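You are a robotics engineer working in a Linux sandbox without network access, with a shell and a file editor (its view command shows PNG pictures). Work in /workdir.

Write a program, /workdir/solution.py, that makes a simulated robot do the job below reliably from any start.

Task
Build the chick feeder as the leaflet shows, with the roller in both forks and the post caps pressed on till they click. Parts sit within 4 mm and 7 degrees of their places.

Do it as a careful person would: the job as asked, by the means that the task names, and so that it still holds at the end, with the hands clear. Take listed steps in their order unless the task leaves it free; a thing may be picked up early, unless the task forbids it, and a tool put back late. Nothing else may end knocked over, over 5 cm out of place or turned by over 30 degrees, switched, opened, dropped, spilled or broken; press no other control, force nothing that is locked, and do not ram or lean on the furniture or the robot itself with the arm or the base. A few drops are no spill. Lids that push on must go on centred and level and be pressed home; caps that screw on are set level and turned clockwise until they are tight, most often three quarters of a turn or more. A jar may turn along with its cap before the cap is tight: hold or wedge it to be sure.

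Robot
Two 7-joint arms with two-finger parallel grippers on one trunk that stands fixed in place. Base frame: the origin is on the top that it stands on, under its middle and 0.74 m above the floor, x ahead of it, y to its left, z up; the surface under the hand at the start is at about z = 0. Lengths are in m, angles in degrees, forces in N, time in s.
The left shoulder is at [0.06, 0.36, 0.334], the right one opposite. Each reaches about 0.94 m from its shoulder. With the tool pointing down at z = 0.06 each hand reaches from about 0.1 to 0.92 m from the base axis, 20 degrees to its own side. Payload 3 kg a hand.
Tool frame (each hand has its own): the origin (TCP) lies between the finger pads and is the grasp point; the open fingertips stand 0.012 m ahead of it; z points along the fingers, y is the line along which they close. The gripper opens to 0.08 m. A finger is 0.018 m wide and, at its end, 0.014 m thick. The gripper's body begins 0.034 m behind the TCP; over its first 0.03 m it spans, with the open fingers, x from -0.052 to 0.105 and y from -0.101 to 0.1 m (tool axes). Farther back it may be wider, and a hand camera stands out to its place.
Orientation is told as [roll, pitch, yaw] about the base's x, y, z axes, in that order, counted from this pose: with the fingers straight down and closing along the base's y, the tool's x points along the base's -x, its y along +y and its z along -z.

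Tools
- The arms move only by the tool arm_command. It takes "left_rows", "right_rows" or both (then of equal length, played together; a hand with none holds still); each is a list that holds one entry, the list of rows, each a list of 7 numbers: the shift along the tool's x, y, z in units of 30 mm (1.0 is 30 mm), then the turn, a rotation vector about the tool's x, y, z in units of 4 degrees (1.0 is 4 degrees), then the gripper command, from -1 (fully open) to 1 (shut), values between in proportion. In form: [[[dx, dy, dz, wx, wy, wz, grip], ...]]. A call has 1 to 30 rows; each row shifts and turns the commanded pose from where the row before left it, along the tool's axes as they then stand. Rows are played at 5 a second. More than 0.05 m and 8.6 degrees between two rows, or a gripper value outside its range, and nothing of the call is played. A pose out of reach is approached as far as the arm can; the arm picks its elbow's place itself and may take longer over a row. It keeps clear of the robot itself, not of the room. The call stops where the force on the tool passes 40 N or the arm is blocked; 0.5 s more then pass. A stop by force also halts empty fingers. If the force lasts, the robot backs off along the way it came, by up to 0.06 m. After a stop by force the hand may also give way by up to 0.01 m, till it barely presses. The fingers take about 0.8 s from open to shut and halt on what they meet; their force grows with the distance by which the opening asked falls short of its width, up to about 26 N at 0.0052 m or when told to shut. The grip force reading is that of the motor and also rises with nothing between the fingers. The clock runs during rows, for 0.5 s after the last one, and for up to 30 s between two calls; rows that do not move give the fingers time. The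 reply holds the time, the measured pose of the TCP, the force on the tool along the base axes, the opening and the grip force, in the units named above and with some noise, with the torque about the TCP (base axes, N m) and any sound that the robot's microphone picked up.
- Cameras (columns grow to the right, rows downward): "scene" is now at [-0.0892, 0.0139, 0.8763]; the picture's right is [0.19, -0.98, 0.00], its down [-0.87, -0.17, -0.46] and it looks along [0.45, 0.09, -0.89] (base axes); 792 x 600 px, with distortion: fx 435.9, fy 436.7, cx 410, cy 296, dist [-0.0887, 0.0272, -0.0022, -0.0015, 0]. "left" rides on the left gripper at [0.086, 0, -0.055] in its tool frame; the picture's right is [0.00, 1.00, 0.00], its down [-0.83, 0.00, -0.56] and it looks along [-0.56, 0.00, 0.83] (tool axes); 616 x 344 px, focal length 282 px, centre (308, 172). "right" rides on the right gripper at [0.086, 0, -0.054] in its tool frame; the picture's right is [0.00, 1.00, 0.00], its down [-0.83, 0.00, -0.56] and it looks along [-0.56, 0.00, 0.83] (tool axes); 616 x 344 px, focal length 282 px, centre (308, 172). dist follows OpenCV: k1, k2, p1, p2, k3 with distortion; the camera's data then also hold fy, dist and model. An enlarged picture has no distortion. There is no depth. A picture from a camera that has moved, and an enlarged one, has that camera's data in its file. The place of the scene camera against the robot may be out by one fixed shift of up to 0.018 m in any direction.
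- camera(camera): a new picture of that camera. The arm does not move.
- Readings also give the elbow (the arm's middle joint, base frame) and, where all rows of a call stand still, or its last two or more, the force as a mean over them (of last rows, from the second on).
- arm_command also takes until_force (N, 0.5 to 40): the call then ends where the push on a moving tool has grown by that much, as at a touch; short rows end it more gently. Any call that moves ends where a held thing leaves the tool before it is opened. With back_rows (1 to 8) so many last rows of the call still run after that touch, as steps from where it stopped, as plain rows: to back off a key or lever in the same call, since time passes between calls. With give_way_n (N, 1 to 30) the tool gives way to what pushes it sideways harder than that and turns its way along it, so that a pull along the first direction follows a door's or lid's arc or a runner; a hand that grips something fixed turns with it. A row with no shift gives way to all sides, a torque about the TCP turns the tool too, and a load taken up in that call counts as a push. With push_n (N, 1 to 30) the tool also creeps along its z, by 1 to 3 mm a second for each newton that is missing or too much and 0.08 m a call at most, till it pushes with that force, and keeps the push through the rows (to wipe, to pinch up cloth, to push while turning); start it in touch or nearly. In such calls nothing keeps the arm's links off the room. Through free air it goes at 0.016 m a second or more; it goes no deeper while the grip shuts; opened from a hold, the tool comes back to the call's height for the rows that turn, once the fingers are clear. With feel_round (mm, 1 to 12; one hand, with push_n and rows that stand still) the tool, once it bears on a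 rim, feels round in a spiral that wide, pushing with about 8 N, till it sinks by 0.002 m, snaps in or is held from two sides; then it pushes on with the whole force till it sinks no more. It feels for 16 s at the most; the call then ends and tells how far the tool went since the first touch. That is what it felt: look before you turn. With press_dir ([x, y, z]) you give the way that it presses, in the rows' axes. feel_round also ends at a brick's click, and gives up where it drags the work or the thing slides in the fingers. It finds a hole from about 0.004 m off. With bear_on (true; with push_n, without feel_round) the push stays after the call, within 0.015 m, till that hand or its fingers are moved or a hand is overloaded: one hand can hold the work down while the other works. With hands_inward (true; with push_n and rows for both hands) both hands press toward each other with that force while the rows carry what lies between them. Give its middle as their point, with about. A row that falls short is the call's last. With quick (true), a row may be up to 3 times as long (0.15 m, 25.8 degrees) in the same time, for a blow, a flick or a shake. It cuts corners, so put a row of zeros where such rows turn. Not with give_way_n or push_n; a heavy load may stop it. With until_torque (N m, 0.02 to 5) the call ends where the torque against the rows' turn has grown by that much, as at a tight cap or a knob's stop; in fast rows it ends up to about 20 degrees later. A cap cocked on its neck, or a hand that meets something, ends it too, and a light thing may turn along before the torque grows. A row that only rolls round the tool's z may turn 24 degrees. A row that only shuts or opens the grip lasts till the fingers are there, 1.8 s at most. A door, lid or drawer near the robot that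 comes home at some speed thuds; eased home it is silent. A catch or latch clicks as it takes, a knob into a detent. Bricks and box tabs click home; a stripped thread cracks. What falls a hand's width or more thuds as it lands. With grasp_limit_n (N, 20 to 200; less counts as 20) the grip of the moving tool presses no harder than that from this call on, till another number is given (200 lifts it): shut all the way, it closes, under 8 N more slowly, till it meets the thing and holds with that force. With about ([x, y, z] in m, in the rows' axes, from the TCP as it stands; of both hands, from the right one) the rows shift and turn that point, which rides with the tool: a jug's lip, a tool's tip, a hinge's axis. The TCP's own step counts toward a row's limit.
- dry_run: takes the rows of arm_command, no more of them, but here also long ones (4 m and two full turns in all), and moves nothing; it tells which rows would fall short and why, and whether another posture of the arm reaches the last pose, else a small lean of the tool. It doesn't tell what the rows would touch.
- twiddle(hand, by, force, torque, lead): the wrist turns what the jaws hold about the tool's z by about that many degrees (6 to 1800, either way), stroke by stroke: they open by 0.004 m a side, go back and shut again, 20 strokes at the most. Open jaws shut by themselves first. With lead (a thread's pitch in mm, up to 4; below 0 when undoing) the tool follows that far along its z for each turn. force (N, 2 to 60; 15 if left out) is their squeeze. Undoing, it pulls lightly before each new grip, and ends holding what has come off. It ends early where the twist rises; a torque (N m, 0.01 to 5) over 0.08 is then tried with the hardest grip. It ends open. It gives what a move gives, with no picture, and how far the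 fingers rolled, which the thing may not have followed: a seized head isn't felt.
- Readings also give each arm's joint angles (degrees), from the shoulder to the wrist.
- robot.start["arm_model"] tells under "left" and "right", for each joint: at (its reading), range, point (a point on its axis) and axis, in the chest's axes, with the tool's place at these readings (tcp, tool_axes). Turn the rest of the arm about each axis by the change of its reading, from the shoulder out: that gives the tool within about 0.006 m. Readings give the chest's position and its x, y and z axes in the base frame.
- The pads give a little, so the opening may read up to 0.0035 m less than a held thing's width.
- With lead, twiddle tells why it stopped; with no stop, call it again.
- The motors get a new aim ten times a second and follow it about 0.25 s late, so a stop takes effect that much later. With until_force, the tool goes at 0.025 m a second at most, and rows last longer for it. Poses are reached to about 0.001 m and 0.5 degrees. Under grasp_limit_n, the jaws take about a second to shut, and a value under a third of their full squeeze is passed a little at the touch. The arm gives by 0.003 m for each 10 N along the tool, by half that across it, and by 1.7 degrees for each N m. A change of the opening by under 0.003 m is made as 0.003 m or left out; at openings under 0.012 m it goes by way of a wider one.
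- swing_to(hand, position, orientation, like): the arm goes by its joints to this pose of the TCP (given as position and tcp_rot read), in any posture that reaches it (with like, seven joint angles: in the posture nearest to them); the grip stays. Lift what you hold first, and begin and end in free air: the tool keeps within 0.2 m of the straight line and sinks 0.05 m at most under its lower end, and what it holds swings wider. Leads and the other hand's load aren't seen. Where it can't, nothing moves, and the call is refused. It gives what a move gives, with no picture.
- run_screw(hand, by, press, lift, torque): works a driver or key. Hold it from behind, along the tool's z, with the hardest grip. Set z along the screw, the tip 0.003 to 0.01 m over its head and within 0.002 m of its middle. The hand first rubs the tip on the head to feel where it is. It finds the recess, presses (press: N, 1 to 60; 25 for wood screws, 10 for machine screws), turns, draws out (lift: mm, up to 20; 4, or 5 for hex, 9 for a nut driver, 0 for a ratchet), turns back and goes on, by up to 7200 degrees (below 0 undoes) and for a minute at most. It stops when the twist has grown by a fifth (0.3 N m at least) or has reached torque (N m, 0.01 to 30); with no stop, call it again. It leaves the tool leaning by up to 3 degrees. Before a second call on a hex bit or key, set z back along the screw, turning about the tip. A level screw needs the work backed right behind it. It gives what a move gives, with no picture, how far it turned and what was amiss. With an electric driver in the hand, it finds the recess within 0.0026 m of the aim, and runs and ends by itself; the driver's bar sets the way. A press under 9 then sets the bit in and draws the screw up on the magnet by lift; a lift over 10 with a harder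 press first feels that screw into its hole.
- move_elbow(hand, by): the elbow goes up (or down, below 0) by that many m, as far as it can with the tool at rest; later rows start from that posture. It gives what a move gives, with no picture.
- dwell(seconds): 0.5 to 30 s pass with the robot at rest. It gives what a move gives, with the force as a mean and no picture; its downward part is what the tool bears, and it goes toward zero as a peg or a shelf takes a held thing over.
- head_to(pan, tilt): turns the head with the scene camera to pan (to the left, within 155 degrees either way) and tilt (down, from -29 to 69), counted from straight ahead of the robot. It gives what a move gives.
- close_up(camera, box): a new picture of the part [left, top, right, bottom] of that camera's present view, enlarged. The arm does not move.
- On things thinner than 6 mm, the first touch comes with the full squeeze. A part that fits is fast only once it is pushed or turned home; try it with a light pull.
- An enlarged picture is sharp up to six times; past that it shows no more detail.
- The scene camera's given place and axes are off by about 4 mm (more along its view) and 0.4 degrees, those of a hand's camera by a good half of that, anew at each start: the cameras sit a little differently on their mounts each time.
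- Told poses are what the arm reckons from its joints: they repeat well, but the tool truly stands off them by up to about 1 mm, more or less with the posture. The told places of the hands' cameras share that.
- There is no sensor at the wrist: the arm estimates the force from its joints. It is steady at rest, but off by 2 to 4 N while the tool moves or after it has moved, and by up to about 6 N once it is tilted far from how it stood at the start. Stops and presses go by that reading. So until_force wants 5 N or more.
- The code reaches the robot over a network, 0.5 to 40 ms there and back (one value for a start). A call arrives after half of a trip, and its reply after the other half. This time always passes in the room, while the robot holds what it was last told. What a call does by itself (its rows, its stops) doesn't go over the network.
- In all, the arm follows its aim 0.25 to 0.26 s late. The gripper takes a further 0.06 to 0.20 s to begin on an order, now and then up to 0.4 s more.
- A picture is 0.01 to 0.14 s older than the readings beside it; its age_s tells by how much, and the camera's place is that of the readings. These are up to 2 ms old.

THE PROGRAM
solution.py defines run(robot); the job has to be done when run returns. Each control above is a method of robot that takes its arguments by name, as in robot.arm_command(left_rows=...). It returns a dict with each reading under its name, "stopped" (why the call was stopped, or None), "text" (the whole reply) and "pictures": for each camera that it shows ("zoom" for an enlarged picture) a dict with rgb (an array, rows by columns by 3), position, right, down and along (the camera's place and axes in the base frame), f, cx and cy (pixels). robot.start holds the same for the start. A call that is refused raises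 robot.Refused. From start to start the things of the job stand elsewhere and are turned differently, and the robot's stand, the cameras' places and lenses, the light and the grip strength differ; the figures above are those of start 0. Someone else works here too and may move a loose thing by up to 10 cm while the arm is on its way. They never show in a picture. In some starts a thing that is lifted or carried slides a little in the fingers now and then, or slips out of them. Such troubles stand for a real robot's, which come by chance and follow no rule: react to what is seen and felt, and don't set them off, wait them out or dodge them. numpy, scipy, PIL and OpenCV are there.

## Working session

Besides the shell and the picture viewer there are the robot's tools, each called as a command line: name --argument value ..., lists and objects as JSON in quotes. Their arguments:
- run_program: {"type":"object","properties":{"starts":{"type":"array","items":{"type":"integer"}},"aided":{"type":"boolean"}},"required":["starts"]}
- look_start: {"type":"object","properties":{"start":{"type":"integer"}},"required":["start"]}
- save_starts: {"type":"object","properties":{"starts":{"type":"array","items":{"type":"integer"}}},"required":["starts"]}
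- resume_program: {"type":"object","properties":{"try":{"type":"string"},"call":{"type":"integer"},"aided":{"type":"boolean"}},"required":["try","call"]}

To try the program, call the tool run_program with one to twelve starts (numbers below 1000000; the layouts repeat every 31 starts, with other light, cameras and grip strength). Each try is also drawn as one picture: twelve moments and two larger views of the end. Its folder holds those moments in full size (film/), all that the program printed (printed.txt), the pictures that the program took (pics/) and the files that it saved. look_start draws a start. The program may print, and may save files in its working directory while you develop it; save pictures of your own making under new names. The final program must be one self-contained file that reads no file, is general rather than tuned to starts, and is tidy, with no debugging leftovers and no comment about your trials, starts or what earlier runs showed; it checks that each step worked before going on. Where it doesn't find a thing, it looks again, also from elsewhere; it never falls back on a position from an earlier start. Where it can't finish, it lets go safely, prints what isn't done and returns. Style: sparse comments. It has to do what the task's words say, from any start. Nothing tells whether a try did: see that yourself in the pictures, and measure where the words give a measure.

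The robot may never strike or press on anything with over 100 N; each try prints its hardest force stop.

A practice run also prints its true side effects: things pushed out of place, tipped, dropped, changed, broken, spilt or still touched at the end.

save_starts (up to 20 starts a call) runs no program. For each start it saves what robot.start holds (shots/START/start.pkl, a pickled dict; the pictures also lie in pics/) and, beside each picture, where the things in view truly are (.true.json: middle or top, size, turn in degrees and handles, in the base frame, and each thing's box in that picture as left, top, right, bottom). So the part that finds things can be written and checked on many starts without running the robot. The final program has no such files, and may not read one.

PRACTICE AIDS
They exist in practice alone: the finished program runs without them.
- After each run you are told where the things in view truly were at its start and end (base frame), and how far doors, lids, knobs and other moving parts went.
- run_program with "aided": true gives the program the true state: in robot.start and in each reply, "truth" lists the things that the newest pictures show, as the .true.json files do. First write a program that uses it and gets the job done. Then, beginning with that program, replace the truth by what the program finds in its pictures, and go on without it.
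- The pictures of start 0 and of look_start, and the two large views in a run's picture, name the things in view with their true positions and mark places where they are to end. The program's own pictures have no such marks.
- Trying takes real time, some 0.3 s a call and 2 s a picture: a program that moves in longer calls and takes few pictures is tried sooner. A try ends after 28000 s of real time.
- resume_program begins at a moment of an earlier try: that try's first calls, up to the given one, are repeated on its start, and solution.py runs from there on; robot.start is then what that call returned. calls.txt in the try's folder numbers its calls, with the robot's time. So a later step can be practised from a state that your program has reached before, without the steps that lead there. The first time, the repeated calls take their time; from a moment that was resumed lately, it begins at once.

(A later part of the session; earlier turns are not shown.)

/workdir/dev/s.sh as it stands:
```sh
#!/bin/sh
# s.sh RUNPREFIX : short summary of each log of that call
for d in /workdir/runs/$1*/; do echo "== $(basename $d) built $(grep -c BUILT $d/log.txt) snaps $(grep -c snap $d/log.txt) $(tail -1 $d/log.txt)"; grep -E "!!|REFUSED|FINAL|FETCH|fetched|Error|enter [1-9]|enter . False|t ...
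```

```bash
cd /workdir && for f in runs/03[3-9]*/log.txt runs/04*/log.txt runs/05[0-5]*/log.txt runs/06*/log.txt; do grep -q DROP $f && continue; grep -v "stops so far" $f | awk -v f=$(basename $(dirname $f)) '/SURVEY/{b=$4" "$5} /PICK/{p=$0; sub(/.* part /,"",p); sub(/\]\[.*/,"]",p); k=$4} /!! Dropped/{l=prev; sub(/ F .*/,"",l); print f,k,"from",p,"at",l,"base",b} {prev=$0}'; done | cut -c1-190
```

```text
033_start82 post from [375.1 404.7 3.0] at   #409 t=520 arm_c r {} [375.1 404.4 167.1] base [385.3 90.0
034_start70 trough from [184.9 56.2 0.0] at   #79 t=141 swing r {} [276.0 86.5 129.8] base [384.9 90.2
034_start75 post from [376.3 105.6 3.0] at   #313 t=439 arm_c l {} [374.6 105.4 165.8] base [385.0 -209.6
034_start78 trough from [168.3 -88.6 0.0] at   #48 t=124 swing l {} [319.7 -64.9 149.0] base [334.9 -59.9
035_start4 trough from [120.9 -20.6 0.0] at   #66 t=166 arm_c r {} [139.7 46.8 104.8] base [385.2 -9.9
038_start100 cap from [198.9 -213.2 0.0] at   #444 t=514 arm_c l {} [198.2 -212.9 102.1] base [385.2 140.2
038_start101 hoop from [414.0 -147.0 3.7] at   #156 t=216 swing r {} [392.3 -24.2 174.8] base [384.6 90.1
038_start110 post from [375.2 304.5 3.0] at   #332 t=400 arm_c r {} [373.9 306.0 165.8] base [385.1 -10.1
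044_start121 divider from [278.4 -199.3 4.0] at   #178 t=273 swing l {} [151.9 -122.1 146.1] base [385.1 90.0
044_start125 trough from [185.5 154.4 0.0] at   #44 t=74 arm_c r {} [184.1 154.2 109.5] base [385.2 89.7
044_start132 roller from [525.2 197.5 15.0] at   #47 t=72 arm_c l {} [508.4 314.7 98.6] base [385.2 89.6
044_start132 divider from [279.0 -149.9 4.0] at   #152 t=218 arm_c l {} [278.8 -151.2 140.4] base [385.2 89.6
044_start132 divider from [280.6 -151.1 1.7] at   #187 t=260 arm_c l {} [279.9 -153.6 141.7] base [385.2 89.6
046_start140 divider from [230.6 -349.0 4.0] at   #160 t=312 swing l {} [230.0 -349.8 143.8] base [335.3 -59.4
046_start141 hoop from [415.7 -290.0 3.7] at   #222 t=312 arm_c l {} [414.9 -295.8 126.4] base [384.9 -9.3
048_start153 trough from [170.2 158.6 0.0] at   #45 t=89 swing r {} [385.7 90.1 153.6] base [384.9 90.1
048_start154 trough from [158.9 -103.5 0.0] at   #76 t=154 arm_c l {} [158.3 -102.9 98.7] base [385.5 -109.6
049_start101 trough from [186.8 125.7 -0.0] at   #71 t=109 arm_c r {} [186.5 125.1 110.3] base [384.7 90.1
049_start140 hoop from [366.1 -384.3 3.7] at   #274 t=350 swing r {} [381.7 -104.7 240.3] base [335.3 -59.5
049_start141 divider from [279.9 -299.1 4.0] at   #145 t=190 arm_c l {} [279.6 -299.4 140.1] base [384.9 -9.4
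049_start141 cap from [305.0 -406.3 0.0] at   #519 t=644 arm_c l {} [304.1 -405.5 85.1] base [384.9 -9.4
051_start162 trough from [177.9 58.7 0.0] at   #47 t=90 arm_c l {} [176.9 59.8 111.7] base [384.6 140.4
051_start166 post from [374.8 304.9 3.0] at   #323 t=396 arm_c r {} [374.7 305.4 219.8] base [384.9 -9.9
051_start169 cap from [187.5 47.1 0.0] at   #428 t=512 swing r {} [304.1 67.2 186.2] base [384.8 189.8
053_start172 roller from [504.2 25.7 15.0] at   #53 t=103 arm_c l {} [525.6 171.8 47.4] base [385.3 -9.5
053_start172 roller from [504.6 26.1 13.9] at   #92 t=157 swing l {} [569.8 503.7 116.6] base [385.3 -9.5
055_start199 cap from [590.5 -519.9 0.0] at   #468 t=610 swing r {} [567.8 -481.6 138.8] base [384.8 -210.2
061_start210 roller from [339.8 336.2 15.0] at   #367 t=448 arm_c r {} [339.8 335.0 106.8] base [384.4 90.0
061_start212 roller from [390.5 599.3 13.0] at   #443 t=612 swing l {} [485.8 402.0 236.3] base [385.4 90.5
061_start212 roller from [449.5 508.7 14.1] at   #472 t=652 arm_c l {} [449.3 508.0 47.0] base [385.4 90.5
062_start223 cap from [224.4 -342.7 -0.8] at   #102 t=243 swing r {} [336.5 -357.1 104.0] base [385.2 -209.8
```

run_program --starts '[223,254,285,226,227,228]' --aided true

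```text
start 223: the program ran to its end; ended at 1141 s after 889 calls; force stops 0; side effects: none; picture: runs/063_start223/film.png
truly, at the start (base frame, m): feed trough middle [0.165, -0.14, 0.02], turned -104.0 degrees; wire hoop middle [0.415, -0.449, 0.052], turned -90.0 degrees; wire hoop middle [0.415, -0.493, 0.052], turned -90.0 degrees; wire hoop middle [0.415, -0.537, 0.052], turned -90.0 degrees; wire hoop middle [0.415, -0.581, 0.052], turned -90.0 degrees; wire hoop middle [0.415, -0.625, 0.052], turned -90.0 degrees; trough divider middle [0.28, -0.45, 0.033], turned -90.0 degrees; forked post middle [0.375, 0.18, 0.076], turned -90.0 degrees; trough divider middle [0.28, -0.5, 0.033], turned -90.0 degrees; forked post middle [0.375, 0.105, 0.076], turned -90.0 degrees; guard roller middle [0.34, 0.035, 0.017], turned 0.0 degrees; post cap middle [0.225, -0.343, 0.009], turned -175.0 degrees; leaflet middle [0.638, -0.244, 0.133], turned -82.0 degrees; feeder base middle [0.385, -0.21, 0.019], turned -90.0 degrees
truly, at the end (base frame, m): feed trough middle [0.386, -0.209, 0.051], turned -90.0 degrees; wire hoop middle [0.386, -0.112, 0.064], turned -90.0 degrees; wire hoop middle [0.386, -0.306, 0.064], turned -90.0 degrees; wire hoop middle [0.386, -0.258, 0.064], turned -90.0 degrees; wire hoop middle [0.385, -0.21, 0.064], turned -90.0 degrees; wire hoop middle [0.386, -0.16, 0.064], turned -90.0 degrees; trough divider middle [0.387, -0.185, 0.063], turned -90.0 degrees; forked post middle [0.385, -0.067, 0.087], turned -90.0 degrees; trough divider middle [0.386, -0.233, 0.063], turned -90.0 degrees; forked post middle [0.386, -0.353, 0.087], turned -90.0 degrees; guard roller middle [0.386, -0.21, 0.136], turned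 -90.0 degrees; post cap middle [0.166, -0.312, 0.009], turned 180.0 degrees; post cap middle [0.386, -0.353, 0.16], turned -180.0 degrees
Stopped: the hand does not get to the cap.
Not done: cap.

start 254: the program ran to its end; ended at 807 s after 587 calls; force stops 0; side effects: none; picture: runs/063_start254/film.png
truly, at the start (base frame, m): feed trough middle [0.165, -0.14, 0.02], turned -104.0 degrees; wire hoop middle [0.415, -0.449, 0.052], turned -90.0 degrees; wire hoop middle [0.415, -0.493, 0.052], turned -90.0 degrees; wire hoop middle [0.415, -0.537, 0.052], turned -90.0 degrees; wire hoop middle [0.415, -0.581, 0.052], turned -90.0 degrees; wire hoop middle [0.415, -0.625, 0.052], turned -90.0 degrees; trough divider middle [0.28, -0.45, 0.033], turned -90.0 degrees; forked post middle [0.375, 0.18, 0.076], turned -90.0 degrees; trough divider middle [0.28, -0.5, 0.033], turned -90.0 degrees; forked post middle [0.375, 0.105, 0.076], turned -90.0 degrees; guard roller middle [0.34, 0.035, 0.017], turned 0.0 degrees; post cap middle [0.225, -0.343, 0.009], turned -175.0 degrees; leaflet middle [0.638, -0.244, 0.133], turned -82.0 degrees; feeder base middle [0.385, -0.21, 0.019], turned -90.0 degrees
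truly, at the end (base frame, m): feed trough middle [0.385, -0.209, 0.051], turned -90.0 degrees; wire hoop middle [0.385, -0.306, 0.064], turned -90.0 degrees; wire hoop middle [0.386, -0.26, 0.064], turned -90.0 degrees; wire hoop middle [0.385, -0.161, 0.064], turned -90.0 degrees; wire hoop middle [0.385, -0.212, 0.064], turned -90.0 degrees; wire hoop middle [0.385, -0.114, 0.064], turned -90.0 degrees; trough divider middle [0.385, -0.185, 0.063], turned -90.0 degrees; forked post middle [0.385, -0.066, 0.087], turned -90.0 degrees; trough divider middle [0.385, -0.233, 0.063], turned -90.0 degrees; forked post middle [0.385, -0.353, 0.087], turned -90.0 degrees; guard roller middle [0.385, -0.208, 0.136], turned -90.0 degrees; post cap middle [0.385, -0.353, 0.16], turned 180.0 degrees; post cap middle [0.385, -0.066, 0.16], turned -90.0 degrees
The feeder is built.

start 285: the program ran to its end; ended at 894 s after 613 calls; force stops 0; side effects: none; picture: runs/063_start285/film.png
truly, at the start (base frame, m): feed trough middle [0.165, -0.14, 0.02], turned -104.0 degrees; wire hoop middle [0.415, -0.449, 0.052], turned -90.0 degrees; wire hoop middle [0.415, -0.493, 0.052], turned -90.0 degrees; wire hoop middle [0.415, -0.537, 0.052], turned -90.0 degrees; wire hoop middle [0.415, -0.581, 0.052], turned -90.0 degrees; wire hoop middle [0.415, -0.625, 0.052], turned -90.0 degrees; trough divider middle [0.28, -0.45, 0.033], turned -90.0 degrees; forked post middle [0.375, 0.18, 0.076], turned -90.0 degrees; trough divider middle [0.28, -0.5, 0.033], turned -90.0 degrees; forked post middle [0.375, 0.105, 0.076], turned -90.0 degrees; guard roller middle [0.34, 0.035, 0.017], turned 0.0 degrees; post cap middle [0.225, -0.343, 0.009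], turned -175.0 degrees; leaflet middle [0.638, -0.244, 0.133], turned -82.0 degrees; feeder base middle [0.385, -0.21, 0.019], turned -90.0 degrees
truly, at the end (base frame, m): feed trough middle [0.385, -0.21, 0.051], turned -90.0 degrees; wire hoop middle [0.386, -0.306, 0.064], turned -90.0 degrees; wire hoop middle [0.385, -0.257, 0.064], turned -90.0 degrees; wire hoop middle [0.385, -0.209, 0.064], turned -90.0 degrees; wire hoop middle [0.385, -0.162, 0.064], turned -90.0 degrees; wire hoop middle [0.385, -0.114, 0.064], turned -90.0 degrees; trough divider middle [0.385, -0.186, 0.063], turned -90.0 degrees; forked post middle [0.385, -0.067, 0.087], turned -90.0 degrees; trough divider middle [0.385, -0.235, 0.063], turned -90.0 degrees; forked post middle [0.385, -0.353, 0.087], turned -90.0 degrees; guard roller middle [0.385, -0.208, 0.136], turned -90.0 degrees; post cap middle [0.385, -0.067, 0.16], turned 90.0 degrees; post cap middle [0.385, -0.353, 0.16], turned 90.0 degrees
The feeder is built.

start 226: the program ran to its end; ended at 688 s after 506 calls; force stops 0; side effects: none; picture: runs/063_start226/film.png
truly, at the start (base frame, m): feed trough middle [0.172, 0.001, 0.02], turned 102.0 degrees; wire hoop middle [0.415, -0.199, 0.052], turned -90.0 degrees; wire hoop middle [0.415, -0.243, 0.052], turned -90.0 degrees; wire hoop middle [0.415, -0.287, 0.052], turned -90.0 degrees; wire hoop middle [0.415, -0.331, 0.052], turned -90.0 degrees; wire hoop middle [0.415, -0.375, 0.052], turned -90.0 degrees; trough divider middle [0.28, -0.2, 0.033], turned -90.0 degrees; forked post middle [0.375, 0.43, 0.076], turned -90.0 degrees; trough divider middle [0.28, -0.25, 0.033], turned -90.0 degrees; forked post middle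 [0.375, 0.355, 0.076], turned -90.0 degrees; guard roller middle [0.34, 0.285, 0.017], turned 0.0 degrees; post cap middle [0.064, -0.072, 0.009], turned 33.0 degrees; post cap middle [0.245, -0.428, 0.009], turned -100.0 degrees; leaflet middle [0.653, -0.063, 0.133], turned -97.0 degrees; feeder base middle [0.385, 0.04, 0.019], turned -90.0 degrees
truly, at the end (base frame, m): feed trough middle [0.386, 0.042, 0.051], turned 90.0 degrees; wire hoop middle [0.385, -0.055, 0.064], turned -90.0 degrees; wire hoop middle [0.386, -0.005, 0.064], turned -90.0 degrees; wire hoop middle [0.385, 0.042, 0.064], turned -90.0 degrees; wire hoop middle [0.385, 0.089, 0.064], turned -90.0 degrees; wire hoop middle [0.385, 0.138, 0.064], turned -90.0 degrees; trough divider middle [0.386, 0.017, 0.063], turned -90.0 degrees; forked post middle [0.384, 0.183, 0.087], turned -90.0 degrees; trough divider middle [0.386, 0.066, 0.063], turned -90.0 degrees; forked post middle [0.386, -0.102, 0.087], turned -90.0 degrees; guard roller middle [0.385, 0.041, 0.136], turned -90.0 degrees; post cap middle [0.386, -0.102, 0.16], turned 90.0 degrees; post cap middle [0.384, 0.183, 0.16], turned -179.0 degrees
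The feeder is built.

start 227: the program ran to its end; ended at 582 s after 472 calls; force stops 0; side effects: none; picture: runs/063_start227/film.png
truly, at the start (base frame, m): feed trough middle [0.22, 0.02, 0.02], turned 98.0 degrees; wire hoop middle [0.415, -0.15, 0.052], turned -90.0 degrees; wire hoop middle [0.415, -0.194, 0.052], turned -90.0 degrees; wire hoop middle [0.415, -0.238, 0.052], turned -90.0 degrees; wire hoop middle [0.415, -0.282, 0.052], turned -90.0 degrees; wire hoop middle [0.415, -0.326, 0.052], turned -90.0 degrees; trough divider middle [0.28, -0.15, 0.033], turned -90.0 degrees; forked post middle [0.375, 0.48, 0.076], turned -90.0 degrees; trough divider middle [0.28, -0.2, 0.033], turned -90.0 degrees; forked post middle [0.375, 0.405, 0.076], turned -90.0 degrees; guard roller middle [0.34, 0.335, 0.017], turned 0.0 degrees; post cap middle [0.432, -0.395, 0.009], turned -67.0 degrees; post cap middle [0.143, -0.221, 0.009], turned 146.0 degrees; leaflet middle [0.652, 0.006, 0.133], turned -81.0 degrees; feeder base middle [0.385, 0.09, 0.019], turned -90.0 degrees
truly, at the end (base frame, m): feed trough middle [0.385, 0.09, 0.051], turned 90.0 degrees; wire hoop middle [0.385, -0.008, 0.064], turned -90.0 degrees; wire hoop middle [0.385, 0.042, 0.064], turned -90.0 degrees; wire hoop middle [0.385, 0.092, 0.064], turned -90.0 degrees; wire hoop middle [0.385, 0.138, 0.064], turned -90.0 degrees; wire hoop middle [0.386, 0.186, 0.064], turned -90.0 degrees; trough divider middle [0.385, 0.065, 0.063], turned -90.0 degrees; forked post middle [0.385, -0.053, 0.087], turned 90.0 degrees; trough divider middle [0.385, 0.114, 0.063], turned -90.0 degrees; forked post middle [0.385, 0.233, 0.087], turned -90.0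 degrees; guard roller middle [0.385, 0.091, 0.136], turned -90.0 degrees; post cap middle [0.385, -0.053, 0.16], turned 0.0 degrees; post cap middle [0.385, 0.233, 0.16], turned 90.0 degrees
The feeder is built.

start 228: the program ran to its end; ended at 588 s after 469 calls; force stops 0; side effects: none; picture: runs/063_start228/film.png
truly, at the start (base frame, m): feed trough middle [0.175, 0.05, 0.02], turned -118.0 degrees; wire hoop middle [0.415, -0.25, 0.052], turned -90.0 degrees; wire hoop middle [0.415, -0.294, 0.052], turned -90.0 degrees; wire hoop middle [0.415, -0.338, 0.052], turned -90.0 degrees; wire hoop middle [0.415, -0.382, 0.052], turned -90.0 degrees; wire hoop middle [0.415, -0.426, 0.052], turned -90.0 degrees; trough divider middle [0.28, -0.25, 0.033], turned -90.0 degrees; forked post middle [0.375, 0.38, 0.076], turned -90.0 degrees; trough divider middle [0.28, -0.3, 0.033], turned -90.0 degrees; forked post middle [0.375, 0.305, 0.076], turned -90.0 degrees; guard roller middle [0.34, 0.235, 0.017], turned 0.0 degrees; post cap middle [0.161, -0.245, 0.009], turned -11.0 degrees; post cap middle [0.525, -0.137, 0.009], turned -32.0 degrees; leaflet middle [0.686, 0.025, 0.133], turned -87.0 degrees; feeder base middle [0.385, -0.01, 0.019], turned -90.0 degrees
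truly, at the end (base frame, m): feed trough middle [0.385, -0.01, 0.051], turned -90.0 degrees; wire hoop middle [0.385, -0.107, 0.064], turned -90.0 degrees; wire hoop middle [0.385, -0.058, 0.064], turned -90.0 degrees; wire hoop middle [0.386, -0.01, 0.064], turned -90.0 degrees; wire hoop middle [0.384, 0.088, 0.064], turned -90.0 degrees; wire hoop middle [0.385, 0.038, 0.064], turned -90.0 degrees; trough divider middle [0.384, -0.034, 0.063], turned -90.0 degrees; forked post middle [0.385, 0.133, 0.087], turned -90.0 degrees; trough divider middle [0.385, 0.015, 0.063], turned -90.0 degrees; forked post middle [0.385, -0.153, 0.087], turned -90.0 degrees; guard roller middle [0.385, -0.008, 0.136], turned -90.0 degrees; post cap middle [0.385, 0.133, 0.16], turned -90.0 degrees; post cap middle [0.385, -0.153, 0.16], turned 0.0 degrees
The feeder is built.
```

```bash
cd /workdir && grep -E "^FETCH|PICK cap|!!|fetched|rescue|relay|REVIEWED|fallen|held \[[34]|REFUSED|short by" runs/063_start223/log.txt | cut -c1-230; N=14 dev/s.sh 063 | tail -n +16
```

```text
FETCH cap [225.0 -342.7 0.0][0.0 0.0 -174.4]
#40 t=100 PICK cap left cost 8.3 tool [0.0 0.0 16.9][0.0 15.0 142.0] part [225.0 -342.7 0.0][0.0 0.0 -174.4]
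  #51 t=140 arm_c l {'until_force': 7} [230.2 -346.0 41.9] F [0.7, 0.2, 0.1] w 0.066  ["left hand out of reach, approached as far as the arm can: row 4 (row 4: the arm would meet the robot's body; short by 0.004 m and 0.0 degrees)
  #53 t=141 arm_c l {} [230.2 -346.1 42.0] F [0.8, 0.0, 0.1] w 0.066  ["left hand out of reach, approached as far as the arm can: row 1 (row 1: the arm would meet the robot's body; short by 0.008 m and 0.0 degrees)"]
  #54 t=141 arm_c l {} [230.2 -346.1 42.0] F [0.5, 0.0, 0.2] w 0.066  ["left hand out of reach, approached as far as the arm can: row 1 (row 1: the arm would meet the robot's body; short by 0.008 m and 0.0 degrees)"]
  #55 t=142 arm_c l {} [230.2 -346.1 42.0] F [0.8, 0.2, 0.3] w 0.066  ["left hand out of reach, approached as far as the arm can: row 1 (row 1: the arm would meet the robot's body; short by 0.008 m and 0.0 degrees)"]
  !! Trouble the hand does not get to the cap
  REVIEWED t=155 pic 27 [('trough', '[166 -140 0]'), ('divider', '[279 -449 4]'), ('divider', '[279 -499 4]'), ('post', '[375 180 3]'), ('post', '[375 105 3]'), ('roller', '[342 35 15]'), ('cap', '[225 -342 -1]'), ('cap', '[91 -56
FETCH cap [224.6 -342.4 -0.6][-0.0 0.0 -175.1]
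#66 t=155 PICK cap left cost 10.4 tool [0.0 0.0 17.9][0.0 30.0 -160.0] part [224.6 -342.4 -0.6][-0.0 0.0 -175.1]
  !! Trouble the cap was not gripped well: the jaws are 41 mm apart
  REVIEWED t=203 pic 37 [('trough', '[166 -140 0]'), ('divider', '[279 -449 4]'), ('divider', '[279 -499 4]'), ('post', '[375 180 3]'), ('post', '[375 105 3]'), ('roller', '[342 35 15]'), ('cap', '[224 -343 -1]'), ('cap', '[91 -56
FETCH cap [224.3 -342.6 -0.9][0.0 0.0 -175.1]
#89 t=203 PICK cap left cost 11.2 tool [-7.4 -9.5 16.9][0.0 15.0 142.0] part [224.3 -342.6 -0.9][0.0 0.0 -175.1]
  held [45.9] hold vs nominal [0.42 0.00 -0.32][9.84 -0.12 -36.60]
  fetched True [230.6 -239.8 0.0][-0.1 -0.1 -175.0]
FETCH cap [90.8 -561.7 0.0][0.0 0.0 123.8]
#111 t=255 PICK cap right cost 7.0 tool [0.0 0.0 16.9][0.0 -15.0 70.0] part [90.8 -561.7 0.0][0.0 0.0 123.8]
  held [33.3] hold vs nominal [0.46 0.05 -0.30][-0.17 0.15 0.06]
  #129 REFUSED swing_to {'hand': 'right', 'position': [0.3696041374750143, -0.7266180071731665, 0.11497229946865402], 'orientation': [18.855530364994024, -10.894122124437317, -112.7847812793834], 'like': [-26.81690790592861, 14.21
  !! Refusal the right arm cannot swing there: it found no way there; nothing moved
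  fetched True [589.7 -599.9 0.0][-0.0 0.1 -146.2]
  held [4.3] hold vs nominal [0.37 -0.14 -0.32][0.21 0.27 -0.20]
  held [4.3] hold vs nominal [0.00 0.13 0.66][-0.17 -0.11 0.02]
  held [4.0] hold vs nominal [0.17 -0.28 0.15][0.19 0.12 -0.04]
  held [4.0] hold vs nominal [0.19 0.13 -0.17][-0.08 -0.10 0.18]
  held [4.0] hold vs nominal [0.51 -0.13 -0.09][0.08 0.02 0.00]
  held [3.6] hold vs nominal [-0.19 -0.15 -0.08][0.09 0.15 0.25]
  held [3.6] hold vs nominal [0.13 -0.46 -0.08][0.21 0.04 0.28]
#515 t=734 PICK cap left cost 0.7 tool [0.0 0.0 15.0][0.0 -0.0 180.0] part [230.6 -239.8 0.0][-0.1 -0.1 -175.0]
  !! Moved the cap has been moved
  REVIEWED t=754 pic 176 [('cap', '[590 -600 0]'), ('cap', '[167 -312 0]')] missing []
#535 t=754 PICK cap right cost 1.4 tool [0.0 0.0 16.9][0.0 15.0 180.0] part [589.7 -599.9 0.0][-0.0 0.1 -146.2]
  held [33.0] hold vs nominal [-0.67 -0.02 -0.51][0.05 0.25 0.13]
#564 t=791 PICK cap left cost 7.9 tool [0.0 0.0 17.9][0.0 -30.0 -160.0] part [167.3 -311.9 0.0][0.0 0.0 -0.9]
  #575 t=804 arm_c l {'until_force': 7} [175.6 -308.4 36.9] F [1.8, -0.3, 0.5] w 0.0607  ["left hand out of reach, approached as far as the arm can: row 5 (row 5: the arm would meet the robot's body; short by 0.004 m and 0.0 degre
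  #577 t=805 arm_c l {} [175.7 -308.4 37.0] F [1.7, -0.1, 0.6] w 0.0607  ["left hand out of reach, approached as far as the arm can: row 1 (row 1: the arm would meet the robot's body; short by 0.007 m and 0.0 degrees)"]
  #578 t=806 arm_c l {} [175.7 -308.4 37.0] F [1.9, -0.2, 0.5] w 0.0607  ["left hand out of reach, approached as far as the arm can: row 1 (row 1: the arm would meet the robot's body; short by 0.007 m and 0.0 degrees)"]
  #579 t=807 arm_c l {} [175.7 -308.4 37.0] F [1.5, -0.1, 0.5] w 0.0607  ["left hand out of reach, approached as far as the arm can: row 1 (row 1: the arm would meet the robot's body; short by 0.007 m and 0.0 degrees)"]
  !! Trouble the hand does not get to the cap
  REVIEWED t=817 pic 194 [('cap', '[166 -312 -0]')] missing []
#590 t=817 PICK cap left cost 8.6 tool [0.0 0.0 17.9][0.0 -30.0 180.0] part [165.6 -312.0 -0.4][0.1 0.2 -0.9]
  #600 t=832 arm_c l {'until_force': 7} [181.5 -312.0 43.1] F [-0.2, 1.7, 0.2] w 0.0515  ["left hand out of reach, approached as far as the arm can: row 3 (row 3: the arm would meet the robot's body; short by 0.004 m and 0.0 degre
  #602 t=833 arm_c l {} [181.6 -312.0 43.3] F [-0.3, 1.8, 0.4] w 0.0515  ["left hand out of reach, approached as far as the arm can: row 1 (row 1: the arm would meet the robot's body; short by 0.009 m and 0.0 degrees)"]
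  #603 t=834 arm_c l {} [181.6 -312.0 43.2] F [0.0, 1.7, 0.4] w 0.0515  ["left hand out of reach, approached as far as the arm can: row 1 (row 1: the arm would meet the robot's body; short by 0.01 m and 0.0 degrees)"]
  #604 t=835 arm_c l {} [181.6 -312.0 43.2] F [-0.2, 1.6, 0.3] w 0.0515  ["left hand out of reach, approached as far as the arm can: row 1 (row 1: the arm would meet the robot's body; short by 0.009 m and 0.0 degrees)"]
  !! Trouble the hand does not get to the cap
  REVIEWED t=847 pic 204 [('cap', '[166 -312 -0]')] missing []
#615 t=847 PICK cap left cost 10.5 tool [0.0 12.0 17.9][0.0 -30.0 180.0] part [165.9 -312.1 -0.4][0.0 -0.1 -0.8]
  #623 t=862 arm_c l {'until_force': 7} [177.0 -300.2 35.8] F [0.8, -0.2, -0.8] w 0.0756  ["left hand out of reach, approached as far as the arm can: row 5 (row 5: the arm would meet the robot's body; short by 0.004 m and 0.0 degr
  #625 t=862 arm_c l {} [177.1 -300.2 35.9] F [0.5, -0.3, -0.7] w 0.0756  ["left hand out of reach, approached as far as the arm can: row 1 (row 1: the arm would meet the robot's body; short by 0.01 m and 0.0 degrees)"]
  #626 t=863 arm_c l {} [177.1 -300.2 35.9] F [0.7, -0.3, -0.7] w 0.0756  ["left hand out of reach, approached as far as the arm can: row 1 (row 1: the arm would meet the robot's body; short by 0.01 m and 0.0 degrees)"]
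  #627 t=864 arm_c l {} [177.1 -300.2 35.9] F [0.9, -0.5, -0.8] w 0.0756  ["left hand out of reach, approached as far as the arm can: row 1 (row 1: the arm would meet the robot's body; short by 0.01 m and 0.0 degrees)"]
  !! Trouble the hand does not get to the cap
  REVIEWED t=875 pic 214 [('cap', '[166 -312 -0]')] missing []
#638 t=875 PICK cap left cost 11.4 tool [-0.0 -12.0 17.9][0.0 -30.0 180.0] part [166.1 -312.0 -0.4][0.0 -0.1 -0.4]
  #646 t=887 arm_c l {'until_force': 7} [183.7 -324.2 48.0] F [0.7, 0.7, -1.2] w 0.0756  ["left hand out of reach, approached as far as the arm can: row 1 (row 1: the arm would meet the robot's body; short by 0.004 m and 0.0 degre
  #648 t=888 arm_c l {} [183.7 -324.2 48.0] F [0.6, 0.8, -1.5] w 0.0756  ["left hand out of reach, approached as far as the arm can: row 1 (row 1: the arm would meet the robot's body; short by 0.008 m and 0.0 degrees)"]
  #649 t=889 arm_c l {} [183.7 -324.2 48.0] F [0.9, 0.7, -1.2] w 0.0756  ["left hand out of reach, approached as far as the arm can: row 1 (row 1: the arm would meet the robot's body; short by 0.008 m and 0.0 degrees)"]
  #650 t=889 arm_c l {} [183.7 -324.2 48.0] F [0.7, 0.7, -1.2] w 0.0756  ["left hand out of reach, approached as far as the arm can: row 1 (row 1: the arm would meet the robot's body; short by 0.008 m and 0.0 degrees)"]
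  !! Trouble the hand does not get to the cap
  REVIEWED t=902 pic 224 [('cap', '[166 -312 -0]')] missing []
#662 t=902 PICK cap left cost 13.2 tool [0.0 0.0 17.9][0.0 -30.0 180.0] part [166.4 -312.1 -0.1][0.0 -0.1 -0.5]
  #672 t=917 arm_c l {'until_force': 7} [181.5 -312.2 43.3] F [0.7, 1.0, 0.6] w 0.0515  ["left hand out of reach, approached as far as the arm can: row 3 (row 3: the arm would meet the robot's body; short by 0.004 m and 0.0 degree
  #674 t=918 arm_c l {} [181.5 -312.2 43.4] F [1.0, 1.0, 0.5] w 0.0515  ["left hand out of reach, approached as far as the arm can: row 1 (row 1: the arm would meet the robot's body; short by 0.009 m and 0.0 degrees)"]
  #675 t=919 arm_c l {} [181.5 -312.2 43.4] F [0.7, 1.1, 0.6] w 0.0515  ["left hand out of reach, approached as far as the arm can: row 1 (row 1: the arm would meet the robot's body; short by 0.009 m and 0.0 degrees)"]
  #676 t=920 arm_c l {} [181.5 -312.2 43.4] F [0.8, 1.0, 0.6] w 0.0515  ["left hand out of reach, approached as far as the arm can: row 1 (row 1: the arm would meet the robot's body; short by 0.009 m and 0.0 degrees)"]
  !! Trouble the hand does not get to the cap
  REVIEWED t=932 pic 234 [('cap', '[166 -312 -0]')] missing []
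#687 t=932 PICK cap left cost 15.2 tool [0.0 12.0 17.9][0.0 -30.0 180.0] part [166.5 -311.9 -0.2][0.0 -0.0 -0.4]
  #691 REFUSED swing_to {'hand': 'left', 'position': [0.1665356291962838, -0.29985558617070646, 0.10269351581424296], 'orientation': [-0.00941824721264643, -29.957022772027145, 179.56453895883405], 'like': [43.97756227501307, 50.1
  !! Refusal the left arm cannot swing there: it found no way there; nothing moved
  #692 t=943 arm_c l {} [176.4 -299.3 111.8] F [0.3, -0.3, 0.5] w 0.0756  ["left hand out of reach, approached as far as the arm can: row 5 (row 5: the arm would meet the robot's body; short by 0.014 m and 0.0 degrees)"]
  !! Refusal the left hand fell short by 13 mm
  #694 REFUSED swing_to {'hand': 'left', 'position': [0.1665356291962838, -0.29985558617070646, 0.10269351581424296], 'orientation': [-0.00941824721264643, -29.957022772027145, 179.56453895883405], 'like': [43.97756227501307, 50.1
  !! Refusal the left arm cannot swing there: it found no way there; nothing moved
  #696 REFUSED swing_to {'hand': 'left', 'position': [0.1665356291962838, -0.29985558617070646, 0.10269351581424296], 'orientation': [-0.00941824721264643, -29.957022772027145, 179.56453895883405], 'like': [43.97756227501307, 50.1
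  !! Refusal the left arm cannot swing there: it found no way there; nothing moved
  #698 REFUSED swing_to {'hand': 'left', 'position': [0.1665356291962838, -0.29985558617070646, 0.10269351581424296], 'orientation': [-0.00941824721264643, -29.957022772027145, 179.56453895883405], 'like': [43.97756227501307, 50.1
  !! Refusal the left arm cannot swing there: it found no way there; nothing moved
  #699 t=948 arm_c l {} [178.5 -292.8 120.7] F [1.0, 0.1, 0.6] w 0.0756  ["left hand out of reach, approached as far as the arm can: row 3 (row 3: the arm would meet the robot's body; short by 0.022 m and 3.0 degrees)"]
  !! Refusal the left hand fell short by 23 mm
  #701 REFUSED swing_to {'hand': 'left', 'position': [0.1665356291962838, -0.29985558617070646, 0.10269351581424296], 'orientation': [-0.00941824721264643, -29.957022772027145, 179.56453895883405], 'like': [43.97756227501307, 50.1
  !! Refusal the left arm cannot swing there: it found no way there; nothing moved
  #703 REFUSED swing_to {'hand': 'left', 'position': [0.1665356291962838, -0.29985558617070646, 0.10269351581424296], 'orientation': [-0.00941824721264643, -29.957022772027145, 179.56453895883405], 'like': [43.97756227501307, 50.1
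  !! Refusal the left arm cannot swing there: it found no way there; nothing moved
  #705 REFUSED swing_to {'hand': 'left', 'position': [0.1665356291962838, -0.29985558617070646, 0.10269351581424296], 'orientation': [-0.00941824721264643, -29.957022772027145, 179.56453895883405], 'like': [43.97756227501307, 50.1
  !! Refusal the left arm cannot swing there: it found no way there; nothing moved
  #706 t=953 arm_c l {} [178.8 -293.3 120.5] F [1.6, 0.8, 0.9] w 0.0756  ["left hand out of reach, approached as far as the arm can: row 3 (row 3: the arm would meet the robot's body; short by 0.022 m and 3.0 degrees)"]
  !! Refusal the left hand fell short by 23 mm
  #708 REFUSED swing_to {'hand': 'left', 'position': [0.1665356291962838, -0.29985558617070646, 0.10269351581424296], 'orientation': [-0.00941824721264643, -29.957022772027145, 179.56453895883405], 'like': [43.97756227501307, 50.1
  !! Refusal the left arm cannot swing there: it found no way there; nothing moved
  #710 REFUSED swing_to {'hand': 'left', 'position': [0.1665356291962838, -0.29985558617070646, 0.10269351581424296], 'orientation': [-0.00941824721264643, -29.957022772027145, 179.56453895883405], 'like': [43.97756227501307, 50.1
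  !! Refusal the left arm cannot swing there: it found no way there; nothing moved
  #712 REFUSED swing_to {'hand': 'left', 'position': [0.1665356291962838, -0.29985558617070646, 0.10269351581424296], 'orientation': [-0.00941824721264643, -29.957022772027145, 179.56453895883405], 'like': [43.97756227501307, 50.1
  !! Refusal the left arm cannot swing there: it found no way there; nothing moved
  #713 t=957 arm_c l {} [179.3 -293.2 121.1] F [0.4, 1.3, -1.2] w 0.0756  ["left hand out of reach, approached as far as the arm can: row 3 (row 3: the arm would meet the robot's body; short by 0.022 m and 3.0 degrees)"]
  !! Refusal the left hand fell short by 23 mm
  #715 REFUSED swing_to {'hand': 'left', 'position': [0.1665356291962838, -0.29985558617070646, 0.10269351581424296], 'orientation': [-0.00941824721264643, -29.957022772027145, 179.56453895883405], 'like': [43.97756227501307, 50.1
  !! Refusal the left arm cannot swing there: it found no way there; nothing moved
  #717 REFUSED swing_to {'hand': 'left', 'position': [0.1665356291962838, -0.29985558617070646, 0.10269351581424296], 'orientation': [-0.00941824721264643, -29.957022772027145, 179.56453895883405], 'like': [43.97756227501307, 50.1
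  !! Refusal the left arm cannot swing there: it found no way there; nothing moved
  #719 REFUSED swing_to {'hand': 'left', 'position': [0.1665356291962838, -0.29985558617070646, 0.10269351581424296], 'orientation': [-0.00941824721264643, -29.957022772027145, 179.56453895883405], 'like': [43.97756227501307, 50.1
  !! Refusal the left arm cannot swing there: it found no way there; nothing moved
  #720 t=962 arm_c l {} [177.7 -293.0 119.4] F [0.6, 1.1, -0.3] w 0.0756  ["left hand out of reach, approached as far as the arm can: row 3 (row 3: the arm would meet the robot's body; short by 0.022 m and 3.0 degrees)"]
  !! Refusal the left hand fell short by 21 mm
  !! Blocked there is no clear way for the left arm
  REVIEWED t=967 pic 241 [('cap', '[166 -312 -0]')] missing []
#729 t=967 PICK cap left cost 16.0 tool [-0.0 -12.0 17.9][0.0 -30.0 180.0] part [166.5 -311.9 -0.2][0.0 -0.0 -0.4]
  #739 t=979 arm_c l {'until_force': 7} [183.7 -323.9 48.0] F [1.0, 0.2, -1.2] w 0.0756  ["left hand out of reach, approached as far as the arm can: row 1 (row 1: the arm would meet the robot's body; short by 0.004 m and 0.0 degre
  #741 t=980 arm_c l {} [183.7 -323.9 47.9] F [0.9, 0.2, -1.1] w 0.0756  ["left hand out of reach, approached as far as the arm can: row 1 (row 1: the arm would meet the robot's body; short by 0.008 m and 0.0 degrees)"]
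  #742 t=981 arm_c l {} [183.7 -323.9 48.0] F [0.9, 0.2, -1.3] w 0.0756  ["left hand out of reach, approached as far as the arm can: row 1 (row 1: the arm would meet the robot's body; short by 0.008 m and 0.0 degrees)"]
  #743 t=982 arm_c l {} [183.7 -323.9 48.0] F [1.0, 0.4, -1.2] w 0.0756  ["left hand out of reach, approached as far as the arm can: row 1 (row 1: the arm would meet the robot's body; short by 0.008 m and 0.0 degrees)"]
  !! Trouble the hand does not get to the cap
  REVIEWED t=995 pic 251 [('cap', '[167 -312 -0]')] missing []
#755 t=995 PICK cap left cost 17.4 tool [0.0 0.0 17.9][0.0 -30.0 -160.0] part [166.6 -312.2 -0.2][0.1 -0.1 -1.0]
  #766 t=1011 arm_c l {'until_force': 7} [175.3 -308.9 36.4] F [0.5, 0.0, -0.6] w 0.0617  ["left hand out of reach, approached as far as the arm can: row 5 (row 5: the arm would meet the robot's body; short by 0.004 m and 0.0 degr
  #768 t=1012 arm_c l {} [175.3 -308.9 36.5] F [0.7, 0.0, -0.3] w 0.0617  ["left hand out of reach, approached as far as the arm can: row 1 (row 1: the arm would meet the robot's body; short by 0.007 m and 0.0 degrees)"]
  #769 t=1013 arm_c l {} [175.3 -308.9 36.5] F [0.5, 0.0, -0.4] w 0.0617  ["left hand out of reach, approached as far as the arm can: row 1 (row 1: the arm would meet the robot's body; short by 0.007 m and 0.0 degrees)"]
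  #770 t=1014 arm_c l {} [175.3 -308.9 36.5] F [0.4, 0.0, -0.4] w 0.0617  ["left hand out of reach, approached as far as the arm can: row 1 (row 1: the arm would meet the robot's body; short by 0.007 m and 0.0 degrees)"]
  !! Trouble the hand does not get to the cap
  REVIEWED t=1024 pic 261 [('cap', '[165 -312 -1]')] missing []
#781 t=1024 PICK cap left cost 19.5 tool [0.0 0.0 17.9][0.0 -30.0 180.0] part [164.8 -312.4 -0.6][0.0 0.1 -0.8]
  #789 t=1036 arm_c l {'until_force': 7} [181.1 -312.5 43.3] F [0.3, 0.2, -0.9] w 0.0515  ["left hand out of reach, approached as far as the arm can: row 3 (row 3: the arm would meet the robot's body; short by 0.004 m and 0.0 degr
  #791 t=1037 arm_c l {} [181.2 -312.5 43.4] F [0.2, 0.2, -0.8] w 0.0515  ["left hand out of reach, approached as far as the arm can: row 1 (row 1: the arm would meet the robot's body; short by 0.009 m and 0.0 degrees)"]
  #792 t=1038 arm_c l {} [181.2 -312.5 43.4] F [0.2, 0.3, -0.8] w 0.0515  ["left hand out of reach, approached as far as the arm can: row 1 (row 1: the arm would meet the robot's body; short by 0.009 m and 0.0 degrees)"]
  #793 t=1038 arm_c l {} [181.2 -312.5 43.4] F [0.3, 0.2, -0.6] w 0.0515  ["left hand out of reach, approached as far as the arm can: row 1 (row 1: the arm would meet the robot's body; short by 0.009 m and 0.0 degrees)"]
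  !! Trouble the hand does not get to the cap
  REVIEWED t=1050 pic 271 [('cap', '[167 -312 -0]')] missing []
#804 t=1050 PICK cap left cost 20.5 tool [0.0 12.0 17.9][0.0 -30.0 180.0] part [166.6 -312.0 -0.0][0.0 -0.0 -0.4]
  #808 REFUSED swing_to {'hand': 'left', 'position': [0.1666370136426695, -0.3000520806203235, 0.10285242415851334], 'orientation': [-0.02903240852691861, -29.967710157629813, 179.6601583735723], 'like': [44.06777883271127, 50.147
  !! Refusal the left arm cannot swing there: it found no way there; nothing moved
  #809 t=1062 arm_c l {} [176.0 -300.4 112.4] F [0.6, 1.1, 0.1] w 0.0756  ["left hand out of reach, approached as far as the arm can: row 5 (row 5: the arm would meet the robot's body; short by 0.014 m and 0.0 degrees)"]
  !! Refusal the left hand fell short by 13 mm
  #811 REFUSED swing_to {'hand': 'left', 'position': [0.1666370136426695, -0.3000520806203235, 0.10285242415851334], 'orientation': [-0.02903240852691861, -29.967710157629813, 179.6601583735723], 'like': [44.06777883271127, 50.147
  !! Refusal the left arm cannot swing there: it found no way there; nothing moved
  #813 REFUSED swing_to {'hand': 'left', 'position': [0.1666370136426695, -0.3000520806203235, 0.10285242415851334], 'orientation': [-0.02903240852691861, -29.967710157629813, 179.6601583735723], 'like': [44.06777883271127, 50.147
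  !! Refusal the left arm cannot swing there: it found no way there; nothing moved
  #815 REFUSED swing_to {'hand': 'left', 'position': [0.1666370136426695, -0.3000520806203235, 0.10285242415851334], 'orientation': [-0.02903240852691861, -29.967710157629813, 179.6601583735723], 'like': [44.06777883271127, 50.147
  !! Refusal the left arm cannot swing there: it found no way there; nothing moved
  #816 t=1067 arm_c l {} [178.6 -293.9 119.5] F [0.3, 1.3, -0.2] w 0.0756  ["left hand out of reach, approached as far as the arm can: row 3 (row 3: the arm would meet the robot's body; short by 0.022 m and 3.0 degrees)"]
  !! Refusal the left hand fell short by 21 mm
  #818 REFUSED swing_to {'hand': 'left', 'position': [0.1666370136426695, -0.3000520806203235, 0.10285242415851334], 'orientation': [-0.02903240852691861, -29.967710157629813, 179.6601583735723], 'like': [44.06777883271127, 50.147
  !! Refusal the left arm cannot swing there: it found no way there; nothing moved
  #820 REFUSED swing_to {'hand': 'left', 'position': [0.1666370136426695, -0.3000520806203235, 0.10285242415851334], 'orientation': [-0.02903240852691861, -29.967710157629813, 179.6601583735723], 'like': [44.06777883271127, 50.147
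  !! Refusal the left arm cannot swing there: it found no way there; nothing moved
  #822 REFUSED swing_to {'hand': 'left', 'position': [0.1666370136426695, -0.3000520806203235, 0.10285242415851334], 'orientation': [-0.02903240852691861, -29.967710157629813, 179.6601583735723], 'like': [44.06777883271127, 50.147
  !! Refusal the left arm cannot swing there: it found no way there; nothing moved
  #823 t=1072 arm_c l {} [178.4 -293.3 119.2] F [-0.3, 0.9, -1.7] w 0.0756  ["left hand out of reach, approached as far as the arm can: row 3 (row 3: the arm would meet the robot's body; short by 0.022 m and 3.0 degrees)"]
  !! Refusal the left hand fell short by 21 mm
  #825 REFUSED swing_to {'hand': 'left', 'position': [0.1666370136426695, -0.3000520806203235, 0.10285242415851334], 'orientation': [-0.02903240852691861, -29.967710157629813, 179.6601583735723], 'like': [44.06777883271127, 50.147
  !! Refusal the left arm cannot swing there: it found no way there; nothing moved
  #827 REFUSED swing_to {'hand': 'left', 'position': [0.1666370136426695, -0.3000520806203235, 0.10285242415851334], 'orientation': [-0.02903240852691861, -29.967710157629813, 179.6601583735723], 'like': [44.06777883271127, 50.147
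  !! Refusal the left arm cannot swing there: it found no way there; nothing moved
  #829 REFUSED swing_to {'hand': 'left', 'position': [0.1666370136426695, -0.3000520806203235, 0.10285242415851334], 'orientation': [-0.02903240852691861, -29.967710157629813, 179.6601583735723], 'like': [44.06777883271127, 50.147
  !! Refusal the left arm cannot swing there: it found no way there; nothing moved
  #830 t=1076 arm_c l {} [178.8 -293.3 121.2] F [0.0, 1.2, -0.6] w 0.0756  ["left hand out of reach, approached as far as the arm can: row 3 (row 3: the arm would meet the robot's body; short by 0.022 m and 3.0 degrees)"]
  !! Refusal the left hand fell short by 23 mm
  #832 REFUSED swing_to {'hand': 'left', 'position': [0.1666370136426695, -0.3000520806203235, 0.10285242415851334], 'orientation': [-0.02903240852691861, -29.967710157629813, 179.6601583735723], 'like': [44.06777883271127, 50.147
  !! Refusal the left arm cannot swing there: it found no way there; nothing moved
  #834 REFUSED swing_to {'hand': 'left', 'position': [0.1666370136426695, -0.3000520806203235, 0.10285242415851334], 'orientation': [-0.02903240852691861, -29.967710157629813, 179.6601583735723], 'like': [44.06777883271127, 50.147
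  !! Refusal the left arm cannot swing there: it found no way there; nothing moved
  #836 REFUSED swing_to {'hand': 'left', 'position': [0.1666370136426695, -0.3000520806203235, 0.10285242415851334], 'orientation': [-0.02903240852691861, -29.967710157629813, 179.6601583735723], 'like': [44.06777883271127, 50.147
  !! Refusal the left arm cannot swing there: it found no way there; nothing moved
  #837 t=1081 arm_c l {} [178.4 -293.9 119.9] F [-1.4, 1.4, -2.0] w 0.0756  ["left hand out of reach, approached as far as the arm can: row 3 (row 3: the arm would meet the robot's body; short by 0.022 m and 3.0 degrees)"]
  !! Refusal the left hand fell short by 22 mm
  !! Blocked there is no clear way for the left arm
  REVIEWED t=1086 pic 278 [('cap', '[167 -312 -0]')] missing []
#846 t=1086 PICK cap left cost 21.3 tool [-0.0 -12.0 17.9][0.0 -30.0 180.0] part [166.6 -312.0 -0.0][0.0 -0.0 -0.4]
  #854 t=1098 arm_c l {'until_force': 7} [183.4 -324.4 48.0] F [0.4, 1.2, -0.7] w 0.0756  ["left hand out of reach, approached as far as the arm can: row 1 (row 1: the arm would meet the robot's body; short by 0.004 m and 0.0 degr
  #856 t=1099 arm_c l {} [183.4 -324.4 48.0] F [0.1, 0.9, -0.5] w 0.0756  ["left hand out of reach, approached as far as the arm can: row 1 (row 1: the arm would meet the robot's body; short by 0.008 m and 0.0 degrees)"]
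  #857 t=1100 arm_c l {} [183.4 -324.4 48.0] F [0.3, 1.0, -0.8] w 0.0756  ["left hand out of reach, approached as far as the arm can: row 1 (row 1: the arm would meet the robot's body; short by 0.008 m and 0.0 degrees)"]
  #858 t=1101 arm_c l {} [183.4 -324.4 48.0] F [0.5, 1.2, -0.6] w 0.0756  ["left hand out of reach, approached as far as the arm can: row 1 (row 1: the arm would meet the robot's body; short by 0.008 m and 0.0 degrees)"]
  !! Trouble the hand does not get to the cap
  REVIEWED t=1114 pic 288 [('cap', '[166 -312 -0]')] missing []
#870 t=1114 PICK cap left cost 23.8 tool [0.0 0.0 17.9][0.0 -30.0 -160.0] part [166.0 -312.1 -0.3][0.0 -0.1 -0.3]
  #880 t=1127 arm_c l {'until_force': 7} [175.9 -308.1 35.9] F [1.1, 0.9, -0.2] w 0.0617  ["left hand out of reach, approached as far as the arm can: row 5 (row 5: the arm would meet the robot's body; short by 0.004 m and 0.0 degr
  #882 t=1128 arm_c l {} [175.9 -308.1 36.0] F [0.9, 0.8, -0.3] w 0.0617  ["left hand out of reach, approached as far as the arm can: row 1 (row 1: the arm would meet the robot's body; short by 0.007 m and 0.0 degrees)"]
  #883 t=1129 arm_c l {} [175.9 -308.1 36.0] F [1.4, 0.8, -0.2] w 0.0617  ["left hand out of reach, approached as far as the arm can: row 1 (row 1: the arm would meet the robot's body; short by 0.007 m and 0.0 degrees)"]
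  #884 t=1130 arm_c l {} [175.9 -308.1 36.0] F [1.1, 0.8, -0.3] w 0.0617  ["left hand out of reach, approached as far as the arm can: row 1 (row 1: the arm would meet the robot's body; short by 0.007 m and 0.0 degrees)"]
  !! Trouble the hand does not get to the cap
== 063_start226 built 13 snaps 2 END t=688 calls 506 real 732 cpu 134
 FETCH cap [64.4 -73.0 0.0][0.0 0.0 32.7]
 fetched True [230.8 160.0 0.0][0.0 0.1 62.6]
 FINAL trough 2.2/0 divider 2.2/0 hoop 3.2/3 post 1.5/0 roller 1.0/0 cap 1.4/0
== 063_start227 built 13 snaps 2 END t=582 calls 472 real 612 cpu 91
 FINAL trough 0.0/0 divider 1.0/0 hoop 2.0/3 post 0.5/0 roller 1.0/0 cap 0.0/0
== 063_start228 built 13 snaps 2 END t=588 calls 469 real 618 cpu 85
 FINAL trough 0.0/0 divider 1.0/0 hoop 2.2/3 post 0.5/0 roller 2.0/0 cap 0.0/0
== 063_start254 built 13 snaps 2 END t=807 calls 587 real 928 cpu 205
 FETCH cap [225.3 -342.7 0.0][0.0 0.0 -84.9]
 !! Refusal the left hand fell short by 18 mm
 FETCH cap [224.7 -342.3 -0.4][-0.0 0.0 -85.4]
 fetched True [230.6 -240.2 0.0][-0.2 0.1 -85.5]
 FETCH cap [91.1 -561.7 0.0][0.0 0.0 122.9]
 #96 REFUSED swing_to {'hand': 'right', 'position': [0.3712250676295309, -0.7253364904828805, 0.113699164407813
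 !! Refusal the right arm cannot swing there: it found no way there; nothing moved
 fetched True [589.8 -599.7 0.0][0.0 0.0 -147.1]
 enter 1 True -6.0
 FINAL trough 1.0/0 divider 1.0/0 hoop 2.2/3 post 1.1/0 roller 2.0/0 cap 1.0/0
== 063_start285 built 13 snaps 2 END t=894 calls 613 real 1055 cpu 281
 FETCH cap [224.6 -342.5 0.0][0.0 0.0 95.0]
 !! Refusal the left hand fell short by 24 mm
 FETCH cap [224.7 -342.5 -0.3][0.0 -0.0 95.1]
 !! Trouble the cap was not gripped well: the jaws are 41 mm apart
 FETCH cap [224.8 -342.5 -0.5][0.1 0.0 94.9]
 #100 REFUSED swing_to {'hand': 'right', 'position': [0.5080261375319485, -0.30975255309913863, 0.2080514502542
 !! Refusal the right arm cannot swing there: it found no way there; nothing moved
 #101 REFUSED swing_to {'hand': 'right', 'position': [0.5403153284898017, -0.32944923766326445, 0.1773084392374
 !! Refusal the right arm cannot swing there: it found no way there; nothing moved
 fetched True [590.8 -640.5 0.0][-0.1 -0.1 -85.0]
 FETCH cap [91.2 -561.5 0.0][0.0 0.0 33.2]
 fetched True [229.7 -639.4 0.0][0.1 0.2 -57.0]
 !! Dropped the post slipped out of the fingers
 FINAL trough 0.0/0 divider 1.0/0 hoop 1.0/0 post 0.5/0 roller 2.0/0 cap 0.0/0
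```

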